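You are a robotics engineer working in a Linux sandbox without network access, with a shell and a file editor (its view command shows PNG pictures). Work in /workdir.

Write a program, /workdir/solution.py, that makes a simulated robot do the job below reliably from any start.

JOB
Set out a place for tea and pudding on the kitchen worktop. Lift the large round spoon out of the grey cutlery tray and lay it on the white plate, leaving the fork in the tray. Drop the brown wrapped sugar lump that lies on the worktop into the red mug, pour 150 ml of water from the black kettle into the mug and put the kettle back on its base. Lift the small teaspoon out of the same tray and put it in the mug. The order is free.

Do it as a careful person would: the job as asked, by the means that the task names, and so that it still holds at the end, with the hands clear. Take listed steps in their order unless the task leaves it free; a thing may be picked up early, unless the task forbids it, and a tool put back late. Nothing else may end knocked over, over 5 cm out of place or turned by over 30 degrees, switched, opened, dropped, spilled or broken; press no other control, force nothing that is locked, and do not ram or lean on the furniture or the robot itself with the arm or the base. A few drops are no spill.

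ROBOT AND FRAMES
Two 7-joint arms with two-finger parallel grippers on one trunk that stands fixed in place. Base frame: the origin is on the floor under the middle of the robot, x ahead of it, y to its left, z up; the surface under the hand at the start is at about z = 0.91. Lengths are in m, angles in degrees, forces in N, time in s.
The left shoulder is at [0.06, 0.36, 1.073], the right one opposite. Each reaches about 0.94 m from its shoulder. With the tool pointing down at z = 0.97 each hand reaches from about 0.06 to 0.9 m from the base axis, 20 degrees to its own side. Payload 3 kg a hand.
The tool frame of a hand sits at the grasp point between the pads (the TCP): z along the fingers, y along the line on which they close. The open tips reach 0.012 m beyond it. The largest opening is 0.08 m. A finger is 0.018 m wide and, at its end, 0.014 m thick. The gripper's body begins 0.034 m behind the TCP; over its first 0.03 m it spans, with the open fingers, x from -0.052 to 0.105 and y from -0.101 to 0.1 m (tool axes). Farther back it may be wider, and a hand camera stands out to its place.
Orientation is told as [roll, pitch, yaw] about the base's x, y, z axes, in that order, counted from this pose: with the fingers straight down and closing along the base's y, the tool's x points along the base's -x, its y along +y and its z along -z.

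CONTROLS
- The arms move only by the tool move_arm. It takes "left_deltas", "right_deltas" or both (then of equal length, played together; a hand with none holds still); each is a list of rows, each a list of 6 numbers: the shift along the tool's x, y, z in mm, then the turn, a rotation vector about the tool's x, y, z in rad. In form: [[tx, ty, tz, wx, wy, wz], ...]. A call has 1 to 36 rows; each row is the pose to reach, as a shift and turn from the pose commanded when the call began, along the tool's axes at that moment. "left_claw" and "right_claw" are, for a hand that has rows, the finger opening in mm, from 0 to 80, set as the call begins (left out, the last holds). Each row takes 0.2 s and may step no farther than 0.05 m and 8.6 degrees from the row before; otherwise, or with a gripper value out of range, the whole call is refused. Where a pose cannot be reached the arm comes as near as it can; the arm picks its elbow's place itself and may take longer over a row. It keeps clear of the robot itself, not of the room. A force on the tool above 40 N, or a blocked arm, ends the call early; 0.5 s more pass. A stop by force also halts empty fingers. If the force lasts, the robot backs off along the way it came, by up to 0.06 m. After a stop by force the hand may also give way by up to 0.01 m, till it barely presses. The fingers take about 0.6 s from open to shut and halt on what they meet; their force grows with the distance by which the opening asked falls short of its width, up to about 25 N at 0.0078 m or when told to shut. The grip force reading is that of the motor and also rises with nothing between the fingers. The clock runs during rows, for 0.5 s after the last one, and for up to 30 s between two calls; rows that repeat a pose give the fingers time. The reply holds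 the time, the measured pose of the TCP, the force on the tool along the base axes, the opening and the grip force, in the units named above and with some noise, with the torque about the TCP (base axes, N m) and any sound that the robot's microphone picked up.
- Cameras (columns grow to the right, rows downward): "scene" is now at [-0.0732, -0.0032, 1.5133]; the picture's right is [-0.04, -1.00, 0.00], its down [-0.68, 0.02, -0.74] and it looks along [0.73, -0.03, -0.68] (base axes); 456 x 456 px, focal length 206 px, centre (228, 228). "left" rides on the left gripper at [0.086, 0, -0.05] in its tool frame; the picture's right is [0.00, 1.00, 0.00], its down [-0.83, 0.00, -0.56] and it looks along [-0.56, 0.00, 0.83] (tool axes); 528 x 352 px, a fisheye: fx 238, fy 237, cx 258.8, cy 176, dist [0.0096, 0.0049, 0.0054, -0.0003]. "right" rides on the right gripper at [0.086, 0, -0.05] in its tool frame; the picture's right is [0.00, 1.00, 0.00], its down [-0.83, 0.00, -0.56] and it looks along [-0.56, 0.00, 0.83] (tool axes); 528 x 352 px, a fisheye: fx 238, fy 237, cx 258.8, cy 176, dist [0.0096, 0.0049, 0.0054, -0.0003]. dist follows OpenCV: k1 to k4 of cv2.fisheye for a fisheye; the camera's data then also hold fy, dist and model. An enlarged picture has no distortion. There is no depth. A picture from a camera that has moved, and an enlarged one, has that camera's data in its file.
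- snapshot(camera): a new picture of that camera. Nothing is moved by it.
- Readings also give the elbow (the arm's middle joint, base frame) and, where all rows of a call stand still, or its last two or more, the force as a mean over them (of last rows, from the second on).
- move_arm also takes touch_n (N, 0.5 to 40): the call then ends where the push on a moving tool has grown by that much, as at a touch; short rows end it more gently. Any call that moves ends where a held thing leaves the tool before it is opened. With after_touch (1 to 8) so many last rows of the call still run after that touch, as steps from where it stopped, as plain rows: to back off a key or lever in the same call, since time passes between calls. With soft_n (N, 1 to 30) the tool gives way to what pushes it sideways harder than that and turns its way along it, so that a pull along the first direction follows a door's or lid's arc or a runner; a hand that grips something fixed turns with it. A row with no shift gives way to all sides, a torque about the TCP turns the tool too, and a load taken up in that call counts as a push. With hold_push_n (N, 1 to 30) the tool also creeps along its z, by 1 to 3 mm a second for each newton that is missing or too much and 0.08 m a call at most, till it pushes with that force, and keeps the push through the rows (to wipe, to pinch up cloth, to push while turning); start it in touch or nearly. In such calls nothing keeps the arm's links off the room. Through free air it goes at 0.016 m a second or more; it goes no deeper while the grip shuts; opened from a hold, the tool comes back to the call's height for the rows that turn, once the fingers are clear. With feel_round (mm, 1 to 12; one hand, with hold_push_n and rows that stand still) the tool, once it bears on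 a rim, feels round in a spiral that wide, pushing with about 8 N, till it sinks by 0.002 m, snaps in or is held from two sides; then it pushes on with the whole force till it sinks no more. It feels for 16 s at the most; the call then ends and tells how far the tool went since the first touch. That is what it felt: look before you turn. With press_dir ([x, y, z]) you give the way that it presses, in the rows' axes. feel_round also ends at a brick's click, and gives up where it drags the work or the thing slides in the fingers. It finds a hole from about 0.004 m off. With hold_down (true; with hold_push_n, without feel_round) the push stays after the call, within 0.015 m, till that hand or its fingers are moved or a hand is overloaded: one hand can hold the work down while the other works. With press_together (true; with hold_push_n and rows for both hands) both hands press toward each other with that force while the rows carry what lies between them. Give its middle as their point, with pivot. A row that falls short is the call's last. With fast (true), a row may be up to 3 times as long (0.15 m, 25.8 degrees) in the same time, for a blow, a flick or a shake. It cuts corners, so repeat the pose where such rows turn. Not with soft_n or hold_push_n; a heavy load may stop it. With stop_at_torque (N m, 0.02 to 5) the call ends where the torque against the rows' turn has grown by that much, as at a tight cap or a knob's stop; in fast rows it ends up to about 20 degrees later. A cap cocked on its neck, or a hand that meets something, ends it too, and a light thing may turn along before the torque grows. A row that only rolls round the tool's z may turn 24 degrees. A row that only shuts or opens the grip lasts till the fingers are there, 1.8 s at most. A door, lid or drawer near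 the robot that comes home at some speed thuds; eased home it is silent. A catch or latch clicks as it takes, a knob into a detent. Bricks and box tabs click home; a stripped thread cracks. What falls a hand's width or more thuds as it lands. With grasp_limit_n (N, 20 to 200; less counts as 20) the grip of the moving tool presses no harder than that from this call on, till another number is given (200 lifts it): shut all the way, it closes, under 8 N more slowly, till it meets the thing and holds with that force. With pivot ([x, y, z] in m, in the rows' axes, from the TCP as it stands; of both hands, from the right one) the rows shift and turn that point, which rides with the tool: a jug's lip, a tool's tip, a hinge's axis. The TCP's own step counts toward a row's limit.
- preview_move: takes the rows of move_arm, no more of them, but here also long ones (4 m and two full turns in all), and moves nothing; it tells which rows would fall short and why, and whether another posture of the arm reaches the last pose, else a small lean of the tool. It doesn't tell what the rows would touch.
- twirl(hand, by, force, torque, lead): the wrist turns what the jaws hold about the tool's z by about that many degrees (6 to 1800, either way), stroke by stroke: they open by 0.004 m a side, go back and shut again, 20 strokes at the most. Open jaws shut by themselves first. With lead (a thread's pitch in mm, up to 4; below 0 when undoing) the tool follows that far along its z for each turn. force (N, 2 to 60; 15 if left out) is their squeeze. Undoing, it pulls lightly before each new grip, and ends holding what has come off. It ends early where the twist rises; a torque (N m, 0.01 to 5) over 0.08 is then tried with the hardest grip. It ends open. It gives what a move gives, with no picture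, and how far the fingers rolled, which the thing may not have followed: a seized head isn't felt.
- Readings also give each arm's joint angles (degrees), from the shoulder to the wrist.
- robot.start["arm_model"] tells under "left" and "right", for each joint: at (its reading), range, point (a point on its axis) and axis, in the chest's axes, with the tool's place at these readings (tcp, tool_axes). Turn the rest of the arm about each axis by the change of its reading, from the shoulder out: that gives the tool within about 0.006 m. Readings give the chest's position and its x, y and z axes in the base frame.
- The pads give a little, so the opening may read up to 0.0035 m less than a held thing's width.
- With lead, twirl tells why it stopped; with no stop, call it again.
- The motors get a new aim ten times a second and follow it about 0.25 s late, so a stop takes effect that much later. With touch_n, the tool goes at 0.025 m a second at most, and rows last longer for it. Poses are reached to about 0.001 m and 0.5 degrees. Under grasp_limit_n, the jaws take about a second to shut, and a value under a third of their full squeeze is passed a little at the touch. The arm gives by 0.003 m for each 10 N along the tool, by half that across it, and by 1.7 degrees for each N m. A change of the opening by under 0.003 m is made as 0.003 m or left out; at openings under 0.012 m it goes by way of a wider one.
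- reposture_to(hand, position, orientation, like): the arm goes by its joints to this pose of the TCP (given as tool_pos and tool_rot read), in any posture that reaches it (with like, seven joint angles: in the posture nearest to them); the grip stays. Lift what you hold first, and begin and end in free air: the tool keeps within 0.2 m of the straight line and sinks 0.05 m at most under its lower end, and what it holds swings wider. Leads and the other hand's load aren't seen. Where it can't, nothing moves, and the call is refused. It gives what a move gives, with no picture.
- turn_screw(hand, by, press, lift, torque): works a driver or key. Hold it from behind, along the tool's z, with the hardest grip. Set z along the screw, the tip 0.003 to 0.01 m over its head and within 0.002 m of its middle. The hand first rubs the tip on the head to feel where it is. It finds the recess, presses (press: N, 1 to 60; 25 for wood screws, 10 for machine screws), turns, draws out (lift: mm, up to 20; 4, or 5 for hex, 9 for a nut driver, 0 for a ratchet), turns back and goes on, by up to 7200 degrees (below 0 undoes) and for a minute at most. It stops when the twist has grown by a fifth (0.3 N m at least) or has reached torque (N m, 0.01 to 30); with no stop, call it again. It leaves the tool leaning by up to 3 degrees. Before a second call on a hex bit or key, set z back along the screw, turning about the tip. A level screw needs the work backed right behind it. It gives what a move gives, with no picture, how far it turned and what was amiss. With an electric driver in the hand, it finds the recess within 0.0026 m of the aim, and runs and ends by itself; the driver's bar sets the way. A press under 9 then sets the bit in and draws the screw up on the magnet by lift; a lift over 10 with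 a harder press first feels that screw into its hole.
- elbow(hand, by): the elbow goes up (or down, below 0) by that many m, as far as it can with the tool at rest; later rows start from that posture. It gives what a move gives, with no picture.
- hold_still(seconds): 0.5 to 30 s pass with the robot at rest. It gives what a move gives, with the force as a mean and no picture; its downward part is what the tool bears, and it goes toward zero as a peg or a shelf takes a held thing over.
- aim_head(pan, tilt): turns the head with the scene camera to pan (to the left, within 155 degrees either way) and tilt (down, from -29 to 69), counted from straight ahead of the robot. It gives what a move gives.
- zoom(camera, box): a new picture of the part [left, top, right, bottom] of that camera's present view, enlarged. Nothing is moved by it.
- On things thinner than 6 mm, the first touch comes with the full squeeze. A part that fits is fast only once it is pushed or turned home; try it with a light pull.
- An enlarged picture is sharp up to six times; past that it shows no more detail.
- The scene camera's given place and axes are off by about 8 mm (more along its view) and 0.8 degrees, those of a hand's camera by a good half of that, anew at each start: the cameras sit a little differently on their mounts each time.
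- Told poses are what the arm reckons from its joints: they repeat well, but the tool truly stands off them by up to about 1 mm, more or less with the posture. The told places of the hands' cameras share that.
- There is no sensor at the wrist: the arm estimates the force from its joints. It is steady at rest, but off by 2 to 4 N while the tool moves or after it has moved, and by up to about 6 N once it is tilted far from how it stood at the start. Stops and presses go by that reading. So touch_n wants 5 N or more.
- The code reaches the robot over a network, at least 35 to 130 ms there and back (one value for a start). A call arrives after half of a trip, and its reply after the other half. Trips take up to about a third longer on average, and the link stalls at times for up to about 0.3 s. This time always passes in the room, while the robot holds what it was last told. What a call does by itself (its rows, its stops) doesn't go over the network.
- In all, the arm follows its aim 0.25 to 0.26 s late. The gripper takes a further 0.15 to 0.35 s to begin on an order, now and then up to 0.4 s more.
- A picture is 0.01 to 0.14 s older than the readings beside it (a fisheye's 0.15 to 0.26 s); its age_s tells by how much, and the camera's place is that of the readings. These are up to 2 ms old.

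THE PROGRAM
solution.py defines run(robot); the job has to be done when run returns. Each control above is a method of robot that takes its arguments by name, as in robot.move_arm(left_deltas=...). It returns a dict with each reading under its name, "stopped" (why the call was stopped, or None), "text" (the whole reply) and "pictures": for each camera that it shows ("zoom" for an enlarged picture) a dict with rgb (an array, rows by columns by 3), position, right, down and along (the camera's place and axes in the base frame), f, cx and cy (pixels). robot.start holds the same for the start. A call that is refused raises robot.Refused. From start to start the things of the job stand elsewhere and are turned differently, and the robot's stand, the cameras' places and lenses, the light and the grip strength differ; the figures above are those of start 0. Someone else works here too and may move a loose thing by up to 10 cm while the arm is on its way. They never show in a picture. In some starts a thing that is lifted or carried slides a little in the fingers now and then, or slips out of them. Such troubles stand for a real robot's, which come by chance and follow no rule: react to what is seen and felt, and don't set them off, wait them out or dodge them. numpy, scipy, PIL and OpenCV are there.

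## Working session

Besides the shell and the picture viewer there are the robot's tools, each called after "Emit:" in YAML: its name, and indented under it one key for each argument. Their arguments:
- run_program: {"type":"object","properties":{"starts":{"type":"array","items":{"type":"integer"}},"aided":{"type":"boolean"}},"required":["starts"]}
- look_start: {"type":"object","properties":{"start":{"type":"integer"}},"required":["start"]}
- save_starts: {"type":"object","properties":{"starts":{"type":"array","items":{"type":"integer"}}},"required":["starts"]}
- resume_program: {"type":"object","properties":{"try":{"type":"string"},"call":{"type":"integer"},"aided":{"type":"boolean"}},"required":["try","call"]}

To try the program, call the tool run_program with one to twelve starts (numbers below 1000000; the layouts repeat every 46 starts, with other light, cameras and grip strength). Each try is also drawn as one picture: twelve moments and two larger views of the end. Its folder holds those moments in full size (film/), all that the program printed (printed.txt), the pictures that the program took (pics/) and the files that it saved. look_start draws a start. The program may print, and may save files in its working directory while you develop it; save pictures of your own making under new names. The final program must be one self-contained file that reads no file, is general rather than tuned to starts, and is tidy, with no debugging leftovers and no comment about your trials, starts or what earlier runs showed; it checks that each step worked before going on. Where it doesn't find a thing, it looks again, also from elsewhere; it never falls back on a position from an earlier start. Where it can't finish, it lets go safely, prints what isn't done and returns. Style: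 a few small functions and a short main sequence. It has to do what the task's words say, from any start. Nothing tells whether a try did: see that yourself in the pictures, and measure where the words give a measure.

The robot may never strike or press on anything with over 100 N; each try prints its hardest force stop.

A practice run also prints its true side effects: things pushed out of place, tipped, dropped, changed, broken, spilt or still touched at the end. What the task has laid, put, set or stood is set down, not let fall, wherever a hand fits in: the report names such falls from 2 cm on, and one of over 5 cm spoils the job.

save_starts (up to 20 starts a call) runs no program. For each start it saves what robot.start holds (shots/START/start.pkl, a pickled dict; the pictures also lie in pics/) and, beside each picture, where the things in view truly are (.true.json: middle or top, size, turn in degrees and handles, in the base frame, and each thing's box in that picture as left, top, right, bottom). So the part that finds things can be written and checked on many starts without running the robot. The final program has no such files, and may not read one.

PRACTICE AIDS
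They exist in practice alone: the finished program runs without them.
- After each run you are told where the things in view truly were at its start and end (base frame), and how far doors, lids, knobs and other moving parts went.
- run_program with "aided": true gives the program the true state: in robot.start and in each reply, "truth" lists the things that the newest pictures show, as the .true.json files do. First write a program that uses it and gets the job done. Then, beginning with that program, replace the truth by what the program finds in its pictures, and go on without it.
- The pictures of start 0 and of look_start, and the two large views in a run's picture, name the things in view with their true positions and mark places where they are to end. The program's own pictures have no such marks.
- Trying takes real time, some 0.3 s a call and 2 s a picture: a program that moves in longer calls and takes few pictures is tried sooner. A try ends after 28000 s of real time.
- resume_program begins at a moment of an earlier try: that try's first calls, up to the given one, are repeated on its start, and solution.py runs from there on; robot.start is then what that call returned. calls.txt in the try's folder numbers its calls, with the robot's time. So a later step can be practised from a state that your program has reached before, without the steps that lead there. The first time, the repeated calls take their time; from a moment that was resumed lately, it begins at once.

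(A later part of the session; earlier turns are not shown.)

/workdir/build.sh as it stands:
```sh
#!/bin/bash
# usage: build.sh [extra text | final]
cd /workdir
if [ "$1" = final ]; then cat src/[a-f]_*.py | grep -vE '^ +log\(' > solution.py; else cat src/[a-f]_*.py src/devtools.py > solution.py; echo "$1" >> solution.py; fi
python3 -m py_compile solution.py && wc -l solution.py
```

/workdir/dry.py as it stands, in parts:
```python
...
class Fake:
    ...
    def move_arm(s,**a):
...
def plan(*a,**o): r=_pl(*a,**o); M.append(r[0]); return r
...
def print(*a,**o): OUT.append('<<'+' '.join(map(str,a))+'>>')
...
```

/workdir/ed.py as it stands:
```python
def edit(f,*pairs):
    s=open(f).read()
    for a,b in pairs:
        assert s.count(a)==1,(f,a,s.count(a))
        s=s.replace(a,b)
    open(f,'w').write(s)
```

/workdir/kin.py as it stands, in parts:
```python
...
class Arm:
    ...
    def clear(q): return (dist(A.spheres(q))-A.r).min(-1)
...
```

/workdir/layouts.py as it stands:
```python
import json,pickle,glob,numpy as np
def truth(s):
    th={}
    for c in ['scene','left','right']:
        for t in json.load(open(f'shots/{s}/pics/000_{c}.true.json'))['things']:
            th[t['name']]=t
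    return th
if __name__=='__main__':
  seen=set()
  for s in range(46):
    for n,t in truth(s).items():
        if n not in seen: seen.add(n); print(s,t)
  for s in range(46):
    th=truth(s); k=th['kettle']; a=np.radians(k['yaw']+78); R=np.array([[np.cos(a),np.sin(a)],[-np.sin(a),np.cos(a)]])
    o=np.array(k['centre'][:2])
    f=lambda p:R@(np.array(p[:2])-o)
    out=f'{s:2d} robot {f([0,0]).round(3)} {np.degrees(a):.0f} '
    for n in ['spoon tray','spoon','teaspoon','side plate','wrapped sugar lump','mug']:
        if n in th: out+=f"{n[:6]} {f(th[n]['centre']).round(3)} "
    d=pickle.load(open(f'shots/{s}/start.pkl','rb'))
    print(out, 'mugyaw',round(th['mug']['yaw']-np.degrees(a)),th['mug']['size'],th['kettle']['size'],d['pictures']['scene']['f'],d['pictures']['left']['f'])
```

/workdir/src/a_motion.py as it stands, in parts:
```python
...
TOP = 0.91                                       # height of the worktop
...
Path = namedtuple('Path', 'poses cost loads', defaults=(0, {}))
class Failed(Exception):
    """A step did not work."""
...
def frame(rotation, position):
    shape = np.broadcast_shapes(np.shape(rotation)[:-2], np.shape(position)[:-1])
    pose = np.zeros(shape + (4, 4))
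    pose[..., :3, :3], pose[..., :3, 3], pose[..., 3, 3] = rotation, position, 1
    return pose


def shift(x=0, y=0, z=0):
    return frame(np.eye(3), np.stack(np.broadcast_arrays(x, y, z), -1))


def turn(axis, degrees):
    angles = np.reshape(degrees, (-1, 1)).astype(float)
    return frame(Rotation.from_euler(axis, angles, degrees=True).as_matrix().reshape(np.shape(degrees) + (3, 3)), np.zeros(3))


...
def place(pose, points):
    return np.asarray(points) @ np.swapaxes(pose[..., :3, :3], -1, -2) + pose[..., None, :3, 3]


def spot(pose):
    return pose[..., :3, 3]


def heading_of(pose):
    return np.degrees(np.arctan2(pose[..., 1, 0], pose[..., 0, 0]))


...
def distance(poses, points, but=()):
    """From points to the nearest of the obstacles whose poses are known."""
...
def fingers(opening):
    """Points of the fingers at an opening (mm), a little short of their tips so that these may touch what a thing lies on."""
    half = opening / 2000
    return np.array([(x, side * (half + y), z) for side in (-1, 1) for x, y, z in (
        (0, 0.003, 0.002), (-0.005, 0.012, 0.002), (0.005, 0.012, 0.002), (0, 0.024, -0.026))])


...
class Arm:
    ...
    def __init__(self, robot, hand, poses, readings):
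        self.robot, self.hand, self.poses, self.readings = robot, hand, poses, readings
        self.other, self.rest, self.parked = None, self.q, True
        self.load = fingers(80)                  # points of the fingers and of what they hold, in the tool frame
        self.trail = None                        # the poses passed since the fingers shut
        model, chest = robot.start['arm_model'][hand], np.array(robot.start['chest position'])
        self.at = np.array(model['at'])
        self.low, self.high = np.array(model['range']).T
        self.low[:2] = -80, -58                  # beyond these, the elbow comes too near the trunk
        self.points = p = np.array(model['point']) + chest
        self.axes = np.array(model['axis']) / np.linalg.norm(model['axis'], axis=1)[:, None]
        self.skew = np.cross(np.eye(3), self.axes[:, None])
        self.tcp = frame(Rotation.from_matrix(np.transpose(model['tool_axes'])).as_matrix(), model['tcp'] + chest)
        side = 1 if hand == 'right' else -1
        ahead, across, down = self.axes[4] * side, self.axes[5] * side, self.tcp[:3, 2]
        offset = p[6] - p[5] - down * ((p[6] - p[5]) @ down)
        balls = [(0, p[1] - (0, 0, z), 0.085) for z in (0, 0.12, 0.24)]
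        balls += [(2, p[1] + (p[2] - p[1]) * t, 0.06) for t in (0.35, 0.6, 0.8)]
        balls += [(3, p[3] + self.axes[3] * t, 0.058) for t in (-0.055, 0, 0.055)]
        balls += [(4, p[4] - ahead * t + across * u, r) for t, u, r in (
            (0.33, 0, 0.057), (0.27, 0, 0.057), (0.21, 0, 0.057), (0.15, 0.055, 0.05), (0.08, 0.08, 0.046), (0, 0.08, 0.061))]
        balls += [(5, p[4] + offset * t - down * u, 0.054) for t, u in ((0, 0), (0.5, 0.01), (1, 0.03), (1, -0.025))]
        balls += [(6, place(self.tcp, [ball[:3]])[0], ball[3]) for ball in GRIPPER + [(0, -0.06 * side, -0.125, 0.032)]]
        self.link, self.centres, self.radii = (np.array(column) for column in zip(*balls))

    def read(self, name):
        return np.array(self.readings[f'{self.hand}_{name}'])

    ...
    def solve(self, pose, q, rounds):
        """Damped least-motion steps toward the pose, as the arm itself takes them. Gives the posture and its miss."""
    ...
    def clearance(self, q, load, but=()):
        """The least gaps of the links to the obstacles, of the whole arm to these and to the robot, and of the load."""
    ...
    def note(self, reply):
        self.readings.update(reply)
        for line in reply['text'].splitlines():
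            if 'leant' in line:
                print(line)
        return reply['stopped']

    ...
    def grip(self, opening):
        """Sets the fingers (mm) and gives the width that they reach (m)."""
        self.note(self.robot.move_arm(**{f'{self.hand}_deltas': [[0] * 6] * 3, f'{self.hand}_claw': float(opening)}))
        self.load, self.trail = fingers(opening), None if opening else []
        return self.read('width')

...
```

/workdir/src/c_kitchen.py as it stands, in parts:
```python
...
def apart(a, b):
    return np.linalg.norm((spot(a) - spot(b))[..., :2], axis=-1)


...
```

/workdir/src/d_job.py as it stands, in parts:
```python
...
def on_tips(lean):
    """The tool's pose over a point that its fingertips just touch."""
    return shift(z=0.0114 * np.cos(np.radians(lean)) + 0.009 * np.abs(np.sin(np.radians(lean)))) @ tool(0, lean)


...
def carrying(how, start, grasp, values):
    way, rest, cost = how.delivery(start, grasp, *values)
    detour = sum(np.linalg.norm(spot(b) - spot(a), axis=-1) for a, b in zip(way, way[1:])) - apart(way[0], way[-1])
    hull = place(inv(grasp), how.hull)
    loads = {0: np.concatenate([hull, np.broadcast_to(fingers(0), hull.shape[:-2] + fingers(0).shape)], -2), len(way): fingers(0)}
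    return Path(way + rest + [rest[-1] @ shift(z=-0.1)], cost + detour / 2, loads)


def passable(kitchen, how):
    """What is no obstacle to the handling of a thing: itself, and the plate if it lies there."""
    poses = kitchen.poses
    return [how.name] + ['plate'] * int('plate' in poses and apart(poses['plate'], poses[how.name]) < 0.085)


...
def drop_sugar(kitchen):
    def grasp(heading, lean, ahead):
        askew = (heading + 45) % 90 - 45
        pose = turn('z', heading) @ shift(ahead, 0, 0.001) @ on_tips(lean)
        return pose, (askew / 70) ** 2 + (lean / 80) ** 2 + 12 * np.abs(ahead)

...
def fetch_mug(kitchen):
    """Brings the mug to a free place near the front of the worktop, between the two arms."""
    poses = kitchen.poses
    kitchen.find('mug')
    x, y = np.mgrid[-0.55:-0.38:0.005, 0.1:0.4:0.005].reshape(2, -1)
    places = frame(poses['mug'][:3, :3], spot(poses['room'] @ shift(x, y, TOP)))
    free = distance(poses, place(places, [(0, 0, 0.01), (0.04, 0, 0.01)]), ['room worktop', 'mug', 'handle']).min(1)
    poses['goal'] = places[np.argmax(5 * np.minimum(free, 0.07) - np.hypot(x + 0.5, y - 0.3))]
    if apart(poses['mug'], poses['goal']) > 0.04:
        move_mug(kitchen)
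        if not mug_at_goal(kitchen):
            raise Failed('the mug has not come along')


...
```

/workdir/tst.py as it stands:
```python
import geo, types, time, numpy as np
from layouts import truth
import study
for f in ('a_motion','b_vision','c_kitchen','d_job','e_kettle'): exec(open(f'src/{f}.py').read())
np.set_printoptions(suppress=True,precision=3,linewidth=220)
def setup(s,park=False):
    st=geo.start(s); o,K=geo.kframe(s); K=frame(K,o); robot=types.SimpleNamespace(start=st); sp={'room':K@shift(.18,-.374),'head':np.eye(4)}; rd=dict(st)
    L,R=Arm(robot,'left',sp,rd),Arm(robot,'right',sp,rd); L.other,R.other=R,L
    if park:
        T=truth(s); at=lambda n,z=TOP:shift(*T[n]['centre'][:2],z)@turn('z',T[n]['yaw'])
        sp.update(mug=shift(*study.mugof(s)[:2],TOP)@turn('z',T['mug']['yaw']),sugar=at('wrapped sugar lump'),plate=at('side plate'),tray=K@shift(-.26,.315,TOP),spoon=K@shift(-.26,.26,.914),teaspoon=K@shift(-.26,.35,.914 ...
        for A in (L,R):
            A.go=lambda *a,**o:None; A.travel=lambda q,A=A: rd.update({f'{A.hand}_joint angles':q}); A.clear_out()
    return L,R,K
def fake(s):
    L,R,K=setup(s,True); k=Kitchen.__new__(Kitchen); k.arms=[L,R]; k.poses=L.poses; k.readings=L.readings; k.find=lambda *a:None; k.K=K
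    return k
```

```bash
cd /workdir && export OMP_NUM_THREADS=1 OPENBLAS_NUM_THREADS=1 && cat > l1.py <<'EOF'
exec(open('tst.py').read())
import pickle,glob,sys
def log(*a): pass
def load(run,n,s):
    k=fake(s); fs=sorted(glob.glob(f'runs/{run}/d*.pkl'),key=lambda f:int(f.split('/d')[-1].split('_')[0]))
    f=[f for f in fs if int(f.split('/d')[-1].split('_')[0])<=n][-1]
    k.poses.clear(); k.poses.update(pickle.load(open(f,'rb'))['poses']); return k
if __name__=='__main__':
    k=load('056_start45',282,45); P=k.poses
    print(k.arms[0].low,k.arms[0].high)
    for n in P: print(n,spot(P[n]),heading_of(P[n]).round(),spot(inv(P['room'])@P[n]))
    class Stop(Exception): pass
    for lean in (32,42):
        def take(kitchen,how):
            how.grasp_bounds[1]=(-lean,lean)
            def path(*values):
                grasp, cost = how.grasp(*values[:len(how.grasp_bounds)])
                start = kitchen.poses[how.name] @ grasp
                onward = carrying(how, start, grasp, values[len(how.grasp_bounds):])
                loads = {0: fingers(how.opening), **{stop + 3: load for stop, load in onward.loads.items()}}
                return Path([start @ shift(z=-0.1), start @ shift(z=-0.035), start] + onward.poses, cost + onward.cost, loads)
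            for A in k.arms:
              for e in (2,4,8):
                m,v,q=A.plan(path,how.grasp_bounds + how.delivery_bounds,False,passable(kitchen,how),e)
                print(lean,A.hand,e,round(m,3),v,q.round())
              for p in path(*v).poses:
                q,miss=A.solve(p,q,4); print('   ',spot(p),round(miss,4),A.clearance(q,fingers(0),['sugar']),q.round())
            raise Stop
        try: drop_sugar(k)
        except Stop: pass
EOF
timeout 500 python3 l1.py
```

```text
[ -80.  -58. -164.    6. -164.  -33. -209.] [164.  99. 164. 174. 164. 179. 119.]
head [0. 0. 0.] 0.0 [-1.137  0.698  0.   ]
room [1.299 0.306 0.   ] 45.0 [-0.  0.  0.]
plate [0.683 0.234 0.91 ] -22.0 [-0.488  0.383  0.91 ]
tray [0.505 0.473 0.91 ] -135.0 [-0.445  0.677  0.91 ]
sugar [0.923 0.123 0.91 ] 95.0 [-0.396  0.135  0.91 ]
mug [0.817 0.08  0.91 ] 106.0 [-0.501  0.179  0.91 ]
goal [0.817 0.082 0.91 ] 108.0 [-0.5   0.18  0.91]
home [ 0.92  -0.028  0.91 ] 112.0 [-0.505  0.029  0.91 ]
pinch [0.785 0.064 0.995] 119.0 [-0.535  0.19   0.995]
base [0.914 0.441 0.926] -34.0 [-0.178  0.367  0.926]
kettle [0.912 0.444 0.926] -96.0 [-0.177  0.37   0.926]
32 left 2 -0.051 [-111.215   31.426    0.011  -57.923    7.895   -0.1     -0.118    0.035] [14. 47.  1. 68. -1. 34. -0.]
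32 left 4 -0.055 [-110.817   27.418   -0.002 -169.672  -13.657   -0.033   -0.035    0.021] [12. 47.  5. 65. -5. 40.  2.]
32 left 8 -0.05 [-110.987   32.       0.013 -151.278   -8.335   -0.1      0.094    0.06 ] [11. 47.  6. 68. -7. 33.  3.]
    [0.884 0.134 1.01 ] 0.0 [0.106 0.009 0.035] [11. 47.  6. 68. -7. 33.  3.]
    [0.917 0.124 0.955] 0.0002 [ 0.041 -0.015  0.041] [12. 62.  6. 50. -7. 36.  2.]
    [0.935 0.119 0.925] 0.0039 [ 0.009 -0.015  0.011] [14. 77.  6. 27. -6. 44.  1.]
    [0.935 0.119 0.96 ] 0.0038 [ 0.037 -0.003  0.046] [14. 74.  5. 27. -6. 47.  1.]
    [0.874 0.154 1.003] 0.0077 [0.111 0.019 0.035] [  5.  46.  13.  71.  -7.  36. -20.]
    [0.821 0.181 1.041] 0.0 [0.101 0.056 0.051] [ -4.  34.  21.  85.  -6.  39. -41.]
    [0.784 0.192 1.07 ] 0.0 [0.081 0.08  0.084] [-10.  28.  26.  89.  -6.  46. -60.]
    [0.766 0.186 1.087] 0.0 [0.078 0.078 0.103] [-11.  27.  29.  88.  -9.  55. -76.]
    [0.768 0.162 1.092] 0.0 [0.091 0.091 0.1  ] [ -8.  31.  31.  79. -15.  63. -90.]
    [0.784 0.123 1.088] 0.0 [0.113 0.113 0.085] [  -1.   40.   32.   64.  -23.   74. -104.]
    [0.81  0.076 1.079] 0.0043 [0.139 0.087 0.074] [  15.   61.   29.   26.  -32.   90. -125.]
    [0.817 0.08  1.02 ] 0.003 [0.129 0.044 0.016] [  14.   65.   29.   29.  -33.   86. -124.]
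    [0.805 0.073 1.119] 0.0114 [0.146 0.095 0.11 ] [  14.   55.   27.   31.  -30.   91. -124.]
32 right 2 -0.106 [-66.259  31.774  -0.013 -13.664   8.184   0.009  -0.072   0.049] [29. 62. -0. 42.  0. 43.  0.]
32 right 4 -0.109 [-69.699  31.959  -0.015  88.205  10.     -0.106   0.044   0.004] [31. 67. -3. 34.  0. 47.  5.]
32 right 8 -0.111 [-54.846  29.779  -0.011 174.738  -7.051  -0.074   0.003   0.035] [ 24.  61.   7.  44.   0.  44. -14.]
    [0.877 0.084 1.012] 0.0336 [0.106 0.03  0.002] [ 24.  61.   7.  44.   0.  44. -14.]
    [0.901 0.104 0.956] 0.0609 [ 0.065 -0.02  -0.023] [ 25.  65.   7.  44.   0.  39. -14.]
    [0.914 0.116 0.925] 0.0768 [ 0.039 -0.046 -0.034] [ 25.  67.   7.  44.   0.  36. -14.]
    [0.914 0.116 0.96 ] 0.0764 [ 0.058 -0.025 -0.027] [ 25.  66.   7.  44.   0.  38. -14.]
    [0.867 0.112 0.992] 0.047 [ 0.095  0.008 -0.02 ] [ 24.  62.  11.  44.  -1.  46. -32.]
    [0.826 0.108 1.022] 0.0273 [0.13  0.04  0.009] [ 24.  60.  14.  41.  -3.  57. -50.]
    [0.797 0.103 1.045] 0.0204 [0.143 0.069 0.034] [ 24.  58.  15.  40.  -5.  65. -67.]
    [0.782 0.098 1.062] 0.0233 [0.153 0.088 0.054] [ 24.  56.  16.  40.  -7.  71. -85.]
    [0.782 0.093 1.073] 0.0351 [0.16  0.097 0.062] [  25.   54.   16.   40.   -9.   75. -102.]
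    [0.793 0.087 1.078] 0.0542 [0.163 0.099 0.064] [  25.   54.   15.   40.  -12.   77. -118.]
    [0.81 0.08 1.08] 0.0744 [0.162 0.097 0.062] [  26.   54.   13.   40.  -14.   78. -135.]
    [0.817 0.08  1.02 ] 0.0566 [0.145 0.05  0.015] [  27.   57.   11.   40.  -14.   74. -139.]
    [0.805 0.081 1.119] 0.0731 [0.166 0.115 0.081] [  27.   52.    9.   40.  -12.   79. -140.]
42 left 2 -0.051 [-157.266   37.238   -0.016  160.953   -9.378   -0.011    0.062    0.055] [-10.  55.  30.  59.   9.  49. -63.]
42 left 4 -0.049 [-110.708   32.735    0.015 -160.211  -18.756    0.018   -0.032    0.033] [20. 47. -7. 68.  8. 32. -4.]
42 left 8 -0.053 [-111.124   34.396    0.009  174.918   -5.466   -0.12     0.107    0.   ] [  7.  45.  12.  73. -14.  28.   7.]
    [0.877 0.136 1.008] 0.0 [0.106 0.009 0.03 ] [  7.  45.  12.  73. -14.  28.   7.]
    [0.913 0.126 0.954] 0.0001 [ 0.042 -0.018  0.039] [  9.  59.  11.  57. -14.  31.   6.]
    [0.932 0.12  0.925] 0.0004 [ 0.008 -0.018  0.011] [ 11.  71.  11.  39. -13.  36.   4.]
    [0.932 0.12  0.96 ] 0.0 [ 0.033 -0.003  0.046] [ 11.  68.  11.  40. -13.  39.   3.]
    [0.862 0.161 0.978] 0.0009 [ 0.096 -0.01   0.03 ] [ -4.  46.  23.  80. -14.  26. -23.]
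    [0.804 0.193 0.995] 0.0 [0.122 0.048 0.027] [-20.  37.  36.  96. -13.  27. -50.]
    [0.763 0.208 1.012] 0.0 [0.122 0.078 0.057] [-31.  33.  47. 101. -13.  34. -74.]
    [0.746 0.202 1.029] 0.0 [0.104 0.093 0.068] [-34.  33.  53.  99. -17.  45. -94.]
    [0.752 0.176 1.046] 0.0 [0.096 0.082 0.065] [ -29.   38.   54.   89.  -24.   57. -111.]
    [0.777 0.133 1.063] 0.0 [0.101 0.097 0.062] [ -17.   46.   53.   70.  -33.   72. -130.]
    [0.812 0.08  1.08 ] 0.0054 [0.124 0.1   0.074] [   9.   64.   46.   25.  -43.   92. -158.]
    [0.817 0.08  1.02 ] 0.0023 [0.134 0.046 0.016] [  10.   69.   46.   25.  -45.   89. -157.]
    [0.808 0.081 1.12 ] 0.0121 [0.12  0.108 0.111] [   9.   59.   44.   27.  -40.   93. -157.]
42 right 2 -0.09 [-67.929  41.91   -0.013  42.975   9.758  -0.001  -0.019   0.042] [27. 62.  4. 49. -9. 28.  7.]
42 right 4 -0.091 [-65.161  39.894  -0.014  21.869   9.972   0.06   -0.12    0.01 ] [30. 63. -1. 45.  2. 32. -2.]
42 right 8 -0.096 [-61.787  36.993  -0.016  10.367   9.346   0.013  -0.095   0.036] [29. 72. -1. 27.  5. 44. -7.]
    [0.859 0.081 1.005] 0.0004 [ 0.099  0.017 -0.001] [29. 72. -1. 27.  5. 45. -7.]
    [0.892 0.102 0.953] 0.0364 [ 0.049 -0.027 -0.022] [29. 67.  1. 44.  4. 30. -7.]
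    [0.91  0.114 0.926] 0.0577 [ 0.028 -0.05  -0.021] [28. 69.  2. 44.  3. 28. -7.]
    [0.91  0.114 0.961] 0.0566 [ 0.053 -0.023 -0.021] [28. 67.  2. 44.  2. 30. -7.]
    [0.901 0.068 0.993] 0.0363 [0.094 0.012 0.003] [26. 63.  2. 44.  2. 37. -5.]
    [0.891 0.03  1.023] 0.0253 [0.072 0.009 0.03 ] [24. 62.  1. 38.  2. 49. -3.]
    [0.879 0.006 1.047] 0.0201 [0.062 0.001 0.055] [24. 60. -0. 38.  1. 56.  0.]
    [0.864 0.001 1.064] 0.0204 [0.068 0.009 0.067] [25. 57. -1. 38.  1. 62.  4.]
    [0.847 0.014 1.074] 0.0255 [0.089 0.033 0.068] [27. 56. -2. 38.  0. 67.  9.]
    [0.828 0.042 1.078] 0.0348 [0.12  0.068 0.065] [29. 55. -3. 38. -0. 72. 14.]
    [0.808 0.078 1.079] 0.0482 [0.155 0.1   0.065] [32. 55. -3. 38. -0. 75. 19.]
    [0.817 0.08  1.02 ] 0.0466 [0.145 0.05  0.015] [32. 58. -3. 38. -0. 72. 20.]
    [0.801 0.077 1.119] 0.0576 [0.162 0.116 0.089] [33. 53. -4. 38. -0. 78. 20.]
```

```bash
cd /workdir && export OMP_NUM_THREADS=1 OPENBLAS_NUM_THREADS=1 && cat > /tmp/e2.py <<'EOF'
from ed import edit
edit('src/a_motion.py',
('''        self.low[:2] = -80, -58                  # beyond these, the elbow comes too near the trunk
''','''        self.low[[0, 1, 3]] = -80, -58, 26       # beyond these, the elbow comes too near the trunk or is overstretched
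'''),
('''        self.note(self.robot.move_arm(**{f'{self.hand}_deltas': [[0] * 6] * 3, f'{self.hand}_claw': float(opening)}))
        self.load, self.trail = fingers(opening), None if opening else []
''','''        stopped = self.note(self.robot.move_arm(**{f'{self.hand}_deltas': [[0] * 6] * 3, f'{self.hand}_claw': float(opening)}))
        self.load, self.trail = fingers(opening), None if opening else []
        if stopped and not opening:
            raise Failed(stopped)
'''))
edit('src/d_job.py',
("shift(ahead, 0, 0.001) @ on_tips(lean)","shift(ahead, 0, 0.002) @ on_tips(lean)"),
('''    """Brings the mug to a free place near the front of the worktop, between the two arms."""''',
 '''    """Brings the mug to a free place near the front of the worktop, between the two arms, that leaves a hand room at the sugar."""'''),
('''    poses['goal'] = places[np.argmax(5 * np.minimum(free, 0.07) - np.hypot(x + 0.5, y - 0.3))]
''','''    spare = apart(places, poses.get('sugar', np.eye(4)))
    poses['goal'] = places[np.argmax(5 * np.minimum(free, 0.07) + np.minimum(spare, 0.17) - np.hypot(x + 0.5, y - 0.3))]
'''))
EOF
PYTHONPATH=. python3 /tmp/e2.py && cat > l2.py <<'EOF'
exec(open('tst.py').read())
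for s in range(46):
    k=fake(s); poses=k.poses; del poses['base']
    x, y = np.mgrid[-0.55:-0.38:0.005, 0.1:0.4:0.005].reshape(2, -1)
    places = frame(poses['mug'][:3, :3], spot(poses['room'] @ shift(x, y, TOP)))
    free = distance(poses, place(places, [(0, 0, 0.01), (0.04, 0, 0.01)]), ['room worktop', 'mug', 'handle']).min(1)
    spare = apart(places, poses['sugar']); o=[]
    for w in (0,1):
        i=np.argmax(5 * np.minimum(free, 0.07) + w*np.minimum(spare, 0.17) - np.hypot(x + 0.5, y - 0.3)); o.append('(%.3f %.3f) free %.3f sugar %.3f'%(x[i],y[i],free[i],spare[i]))
    r=lambda n:spot(inv(poses['room'])@poses[n])[:2]
    if o[0]!=o[1]: print(s,*o,'mug',r('mug'),'plate',r('plate'),'sugar',r('sugar'),'robot',r('head'),flush=True)
EOF
timeout 500 python3 l2.py
```

```text
0 (-0.515 0.280) free 0.070 sugar 0.098 (-0.430 0.245) free 0.071 sugar 0.168 mug [-0.346  0.117] plate [-0.434  0.445] sugar [-0.597  0.226] robot [-1.04   0.409]
5 (-0.500 0.235) free 0.071 sugar 0.112 (-0.550 0.240) free 0.070 sugar 0.153 mug [-0.393  0.056] plate [-0.523  0.439] sugar [-0.409  0.3  ] robot [-0.94   0.709]
8 (-0.520 0.220) free 0.070 sugar 0.112 (-0.550 0.230) free 0.073 sugar 0.143 mug [-0.357  0.094] plate [-0.471  0.378] sugar [-0.408  0.216] robot [-0.99   0.409]
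10 (-0.475 0.240) free 0.070 sugar 0.136 (-0.445 0.255) free 0.070 sugar 0.167 mug [-0.293  0.137] plate [-0.533  0.395] sugar [-0.553  0.128] robot [-1.04   0.409]
11 (-0.500 0.250) free 0.071 sugar 0.138 (-0.535 0.255) free 0.072 sugar 0.171 mug [-0.515  0.1  ] plate [-0.453  0.434] sugar [-0.381  0.181] robot [-1.04   0.409]
13 (-0.515 0.270) free 0.070 sugar 0.152 (-0.535 0.285) free 0.070 sugar 0.171 mug [-0.529  0.214] plate [-0.427  0.451] sugar [-0.492  0.12 ] robot [-0.94   0.609]
14 (-0.535 0.290) free 0.070 sugar 0.129 (-0.550 0.295) free 0.070 sugar 0.145 mug [-0.574  0.266] plate [-0.48   0.449] sugar [-0.409  0.262] robot [-0.94   0.509]
18 (-0.500 0.295) free 0.073 sugar 0.234 (-0.505 0.300) free 0.070 sugar 0.241 mug [-0.517  0.236] plate [-0.408  0.45 ] sugar [-0.369  0.101] robot [-1.04   0.409]
23 (-0.495 0.245) free 0.069 sugar 0.083 (-0.415 0.215) free 0.072 sugar 0.168 mug [-0.466  0.096] plate [-0.405  0.382] sugar [-0.574  0.269] robot [-1.09   0.359]
25 (-0.515 0.270) free 0.070 sugar 0.133 (-0.550 0.290) free 0.071 sugar 0.163 mug [-0.289  0.079] plate [-0.48   0.449] sugar [-0.388  0.31 ] robot [-1.04   0.309]
26 (-0.500 0.280) free 0.071 sugar 0.163 (-0.485 0.285) free 0.070 sugar 0.171 mug [-0.397  0.284] plate [-0.528  0.444] sugar [-0.531  0.12 ] robot [-1.04   0.409]
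27 (-0.500 0.295) free 0.070 sugar 0.162 (-0.505 0.295) free 0.070 sugar 0.165 mug [-0.439  0.287] plate [-0.455  0.459] sugar [-0.393  0.174] robot [-0.89   0.459]
28 (-0.500 0.285) free 0.070 sugar 0.161 (-0.510 0.285) free 0.072 sugar 0.167 mug [-0.366  0.264] plate [-0.48   0.449] sugar [-0.41   0.151] robot [-1.04   0.409]
33 (-0.475 0.275) free 0.069 sugar 0.117 (-0.545 0.325) free 0.070 sugar 0.129 mug [-0.33   0.155] plate [-0.416  0.428] sugar [-0.562  0.197] robot [-0.99   0.459]
34 (-0.465 0.260) free 0.070 sugar 0.127 (-0.430 0.265) free 0.070 sugar 0.156 mug [-0.394  0.233] plate [-0.467  0.426] sugar [-0.555  0.171] robot [-1.04   0.359]
36 (-0.520 0.255) free 0.072 sugar 0.086 (-0.550 0.270) free 0.072 sugar 0.115 mug [-0.406  0.04 ] plate [-0.462  0.412] sugar [-0.483  0.177] robot [-0.99   0.659]
37 (-0.460 0.280) free 0.070 sugar 0.090 (-0.380 0.290) free 0.074 sugar 0.170 mug [-0.414  0.276] plate [-0.433  0.45 ] sugar [-0.55   0.288] robot [-1.04   0.359]
39 (-0.500 0.265) free 0.072 sugar 0.143 (-0.465 0.265) free 0.072 sugar 0.165 mug [-0.357  0.231] plate [-0.483  0.431] sugar [-0.58   0.146] robot [-1.04   0.409]
40 (-0.500 0.250) free 0.073 sugar 0.160 (-0.515 0.250) free 0.073 sugar 0.171 mug [-0.402  0.254] plate [-0.48   0.449] sugar [-0.379  0.146] robot [-0.89   0.459]
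41 (-0.500 0.285) free 0.070 sugar 0.151 (-0.495 0.285) free 0.070 sugar 0.153 mug [-0.405  0.258] plate [-0.48   0.449] sugar [-0.571  0.152] robot [-1.04   0.359]
43 (-0.490 0.250) free 0.070 sugar 0.167 (-0.475 0.255) free 0.070 sugar 0.174 mug [-0.413  0.171] plate [-0.508  0.417] sugar [-0.508  0.084] robot [-1.04   0.359]
45 (-0.525 0.190) free 0.070 sugar 0.133 (-0.550 0.195) free 0.071 sugar 0.158 mug [-0.515  0.038] plate [-0.483  0.39 ] sugar [-0.401  0.142] robot [-1.14   0.708]
```

```bash
cd /workdir && export OMP_NUM_THREADS=1 OPENBLAS_NUM_THREADS=1 && sed -i 's/+ np.minimum(spare, 0.17) - np.hypot/+ np.minimum(spare, 0.17) \/ 2 - np.hypot/' src/d_job.py && sed -i 's/for w in (0,1)/for w in (0,.5)/' l2.py && timeout 500 python3 l2.py; cat > l3.py <<'EOF'
exec(open('l1.py').read().split("if __name__")[0])
k=load('056_start45',20,45); P=k.poses
k.find=lambda *a:None
class Stop(Exception): pass
def take(kitchen,how):
    def path(*values):
        grasp, cost = how.grasp(*values[:len(how.grasp_bounds)])
        start = kitchen.poses[how.name] @ grasp
        onward = carrying(how, start, grasp, values[len(how.grasp_bounds):])
        loads = {0: fingers(how.opening), **{stop + 3: load for stop, load in onward.loads.items()}}
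        return Path([start @ shift(z=-0.1), start @ shift(z=-0.035), start] + onward.poses, cost + onward.cost, loads)
    for A in k.arms:
      for e in (2,4,8):
        m,v,q=A.plan(path,how.grasp_bounds + how.delivery_bounds,False,passable(kitchen,how),e)
        print(how.name,A.hand,e,round(m,3),v,q.round())
    raise Stop
try: fetch_mug(k)
except Stop: pass
print(spot(inv(P['room'])@P['goal']))
P['mug']=P['goal']; P['sugar']=shift(.923,.123,.91)@turn('z',95)
try: drop_sugar(k)
except Stop: pass
EOF
timeout 500 python3 l3.py
```

```text
5 (-0.500 0.235) free 0.071 sugar 0.112 (-0.550 0.240) free 0.070 sugar 0.153 mug [-0.393  0.056] plate [-0.523  0.439] sugar [-0.409  0.3  ] robot [-0.94   0.709]
8 (-0.520 0.220) free 0.070 sugar 0.112 (-0.545 0.230) free 0.070 sugar 0.138 mug [-0.357  0.094] plate [-0.471  0.378] sugar [-0.408  0.216] robot [-0.99   0.409]
10 (-0.475 0.240) free 0.070 sugar 0.136 (-0.445 0.255) free 0.070 sugar 0.167 mug [-0.293  0.137] plate [-0.533  0.395] sugar [-0.553  0.128] robot [-1.04   0.409]
11 (-0.500 0.250) free 0.071 sugar 0.138 (-0.530 0.255) free 0.071 sugar 0.166 mug [-0.515  0.1  ] plate [-0.453  0.434] sugar [-0.381  0.181] robot [-1.04   0.409]
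13 (-0.515 0.270) free 0.070 sugar 0.152 (-0.530 0.280) free 0.070 sugar 0.164 mug [-0.529  0.214] plate [-0.427  0.451] sugar [-0.492  0.12 ] robot [-0.94   0.609]
23 (-0.495 0.245) free 0.069 sugar 0.083 (-0.490 0.240) free 0.070 sugar 0.089 mug [-0.466  0.096] plate [-0.405  0.382] sugar [-0.574  0.269] robot [-1.09   0.359]
25 (-0.515 0.270) free 0.070 sugar 0.133 (-0.525 0.275) free 0.070 sugar 0.141 mug [-0.289  0.079] plate [-0.48   0.449] sugar [-0.388  0.31 ] robot [-1.04   0.309]
26 (-0.500 0.280) free 0.071 sugar 0.163 (-0.485 0.285) free 0.070 sugar 0.171 mug [-0.397  0.284] plate [-0.528  0.444] sugar [-0.531  0.12 ] robot [-1.04   0.409]
27 (-0.500 0.295) free 0.070 sugar 0.162 (-0.505 0.295) free 0.070 sugar 0.165 mug [-0.439  0.287] plate [-0.455  0.459] sugar [-0.393  0.174] robot [-0.89   0.459]
28 (-0.500 0.285) free 0.070 sugar 0.161 (-0.505 0.285) free 0.071 sugar 0.164 mug [-0.366  0.264] plate [-0.48   0.449] sugar [-0.41   0.151] robot [-1.04   0.409]
34 (-0.465 0.260) free 0.070 sugar 0.127 (-0.460 0.260) free 0.071 sugar 0.130 mug [-0.394  0.233] plate [-0.467  0.426] sugar [-0.555  0.171] robot [-1.04   0.359]
36 (-0.520 0.255) free 0.072 sugar 0.086 (-0.540 0.265) free 0.071 sugar 0.105 mug [-0.406  0.04 ] plate [-0.462  0.412] sugar [-0.483  0.177] robot [-0.99   0.659]
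39 (-0.500 0.265) free 0.072 sugar 0.143 (-0.490 0.265) free 0.071 sugar 0.149 mug [-0.357  0.231] plate [-0.483  0.431] sugar [-0.58   0.146] robot [-1.04   0.409]
40 (-0.500 0.250) free 0.073 sugar 0.160 (-0.515 0.250) free 0.073 sugar 0.171 mug [-0.402  0.254] plate [-0.48   0.449] sugar [-0.379  0.146] robot [-0.89   0.459]
43 (-0.490 0.250) free 0.070 sugar 0.167 (-0.475 0.255) free 0.070 sugar 0.174 mug [-0.413  0.171] plate [-0.508  0.417] sugar [-0.508  0.084] robot [-1.04   0.359]
45 (-0.525 0.190) free 0.070 sugar 0.133 (-0.550 0.195) free 0.071 sugar 0.158 mug [-0.515  0.038] plate [-0.483  0.39 ] sugar [-0.401  0.142] robot [-1.14   0.708]
mug left 2 0.952 [283.904 -48.74    0.531  17.273   0.002  -0.022  -0.004] [  44.   43.  -27.   79.  -10.   17. -143.]
mug left 4 1.002 [ 63.789  48.044   0.777 -41.614   0.007   0.002  -0.011] [ 21.  41.   7.  77.  32.  19. -46.]
mug left 8 1.013 [ 65.945  49.128   0.622 -92.922   0.001  -0.028   0.008] [ 23.  41.   5.  78.  33.  16. -45.]
mug right 2 0.914 [292.449  44.294  -0.658  42.841   0.007  -0.031   0.008] [ 46.  45. -29.  75.   2.  23.  26.]
mug right 4 1.012 [ 84.645  40.824   1.    174.199   0.002  -0.      0.029] [ 41.  45. -23.  66. -21.  46.  63.]
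mug right 8 0.991 [  76.278   47.056    0.754 -157.591    0.006    0.02    -0.017] [ 51.  51. -36.  63. -18.  50.  73.]
[-0.55  0.2   0.91]
sugar left 2 0.915 [-106.448   25.515   -0.012   85.658   -6.299   -0.028    0.022    0.057] [ 51.  67. -69.  62.  68.  59. -19.]
sugar left 4 0.92 [-109.86    24.638   -0.013  -17.317    7.017   -0.073   -0.026    0.045] [ 29.  49. -21.  64.  20.  46.  -8.]
sugar left 8 0.921 [-107.909   24.942   -0.011  -23.212    2.581   -0.02    -0.005    0.01 ] [ 27.  48. -17.  64.  15.  45.  -4.]
sugar right 2 -0.123 [-61.781  28.85   -0.004 -27.603   4.638  -0.025   0.059   0.045] [28. 68.  2. 30.  0. 50. -5.]
sugar right 4 -0.122 [-81.805  25.371  -0.015  61.155  -0.621   0.008   0.003   0.06 ] [34. 67. -9. 28.  0. 57. 19.]
sugar right 8 -0.118 [-52.53   26.889  -0.014  83.145  -5.452  -0.077   0.12    0.054] [ 25.  67.   8.  30.   0.  53. -16.]
```

```bash
cd /workdir && export OMP_NUM_THREADS=1 OPENBLAS_NUM_THREADS=1 && ./build.sh final && cp solution.py mine/final_v2.py && grep -nE "log\(|DEV|TODO|pickle|open\(" solution.py; python3 -m pyflakes solution.py 2>&1 | head; awk 'length>150' solution.py | wc -l; head -20 solution.py; cat chk.py; (nohup python3 dry.py "[45,5,8,10,11,36,13,23,25,9,31]" > mine/dry13.txt 2>&1 &)
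```

```text
1334 solution.py
491:        r, g, b = np.moveaxis(np.log(self.rgb + 12), -1, 0)
853:    most, usual = np.nanpercentile(np.log(r / g), (97, 50))
1188:    blue = np.where(shown & (g > 0.5 * np.nanpercentile(g[shown], 90)), np.log(b / r), np.nan)
python3.13: No module named pyflakes
0
import warnings
from collections import namedtuple
from itertools import accumulate

import cv2
import numpy as np
from numpy.linalg import inv
from scipy import ndimage
from scipy.interpolate import PchipInterpolator
from scipy.spatial.transform import Rotation

warnings.filterwarnings('ignore', 'Gimbal lock')

RNG = np.random.default_rng(0)
TOP = 0.91                                       # height of the worktop
RIM = 0.092                                      # height of the mug

# Obstacles as boxes (x from, to, y from, to, z from, to, rounding of the upright edges) in the frame of what is named first.
# The room's origin lies under the worktop's back right corner, with x into the wall and y to the left.
BULK = {'room worktop': [(-0.61, 1, -2, 3, 0, TOP, 0)],
from ds import *
import json,os
import ds; ds.log=lambda *a:None
def raw(f):
    d=json.load(open(f[:-4]+'.json')); d['rgb']=cv2.imread(f)[...,::-1]; return d
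NOM=frame(Rotation.from_matrix(np.transpose([(0,1,0),(-.8274,0,-.5616),(-.5616,0,.8274)])).as_matrix(),(.086,0,-.05))
def under(p,z,px=None):
    c=p.camera; ray=c[:3,:3]@(np.r_[(px-p.centre)/p.focus,1] if px is not None else (inv(NOM)@CAMERA)[:3,2]); return spot(c)+ray*(z-spot(c)[2])/ray[2]
def top(p,mug,half,n=300):
    x,y=np.mgrid[-half:half:n*1j,-half:half:n*1j]
    return np.ascontiguousarray(np.uint8(255*(np.nan_to_num(p.sample(p.rgb,place(shift(*spot(mug)),np.stack([-x,-y,0*x+RIM],-1))))[...,::-1]/255)**.65))
rows=[]
for run in [r for a in sys.argv[1:] for r in sorted(glob.glob(f'runs/{a}*'))]:
    fs=sorted(glob.glob(run+'/pics/*.png')); C={}
    for h in ('left','right'):
        d=raw(run+f'/pics/000_{h}.png'); C[h]=correction(d,'pads',Picture(d).camera@inv(NOM),(0.012,0.012,0.014,1.5))
    zs=[i for i,f in enumerate(fs) if 'zoom' in f and 'scene' not in fs[i-1]]; V=[]; ims=[]
    for i in zs[-4:]:
        p=Picture(raw(fs[i]),C[fs[i-1].split('_')[-1][:-4]]); pt=under(p,TOP+RIM,np.array(p.rgb.shape[1::-1])/2)
        mug=scan(p,'mug',shift(*pt[:2],TOP),(.05,.05),.001)[0]; mug=fit([p],'mug',mug,(.003,.003))[0]; mug=fit([p],'mug',mug,(.001,.001),depth=.001)[0]
        try: V.append(round(water(p,mug)))
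        except Failed: V.append(-1)
    if zs:
        im=np.ascontiguousarray(np.uint8(255*(np.float32(raw(fs[i])['rgb'])[...,::-1]/255)**.65))
        for u,v in p.project(place(mug,ring(.0346,.007+150/3760)[0][::3])): cv2.circle(im,(int(u),int(v)),1,(0,255,0),-1)
        ims.append(cv2.resize(im,(300,300),interpolation=cv2.INTER_AREA))
    else: ims.append(np.zeros((300,300,3),np.uint8))
    tops=[]
    for f in fs[zs[-1] if zs else 0:]:
        h=f.split('_')[-1][:-4]
        if h not in C: continue
        p=Picture(raw(f),C[h]); pt=under(p,TOP+.07)
        if not .19<np.linalg.norm(pt-spot(p.camera))<.275 or np.nanmax(np.r_[0,p.sample(p.features['red'],place(shift(*pt),np.array([ring(r,.02)[0] for r in (.03,.038,.046)]))).ravel()])<1: continue
        mug,sc=locate(p,'mug',pt,.02)
        if sc>.5: tops.append(top(p,mug,.085))
    ims+=[tops[0],tops[-1]] if tops else [0*ims[0]]*2
    im=np.hstack(ims); cv2.putText(im,f'{run[5:]} {V}',(3,14),0,.5,(0,255,255),1); rows.append(cv2.resize(im,None,fx=.85,fy=.85,interpolation=cv2.INTER_AREA)); print(run,V,len(zs),'dips',flush=True)
while len(rows)%2: rows.append(0*rows[0])
cv2.imwrite('mine/chk.png',np.vstack([np.hstack(rows[i:i+2]) for i in range(0,len(rows),2)]))
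```

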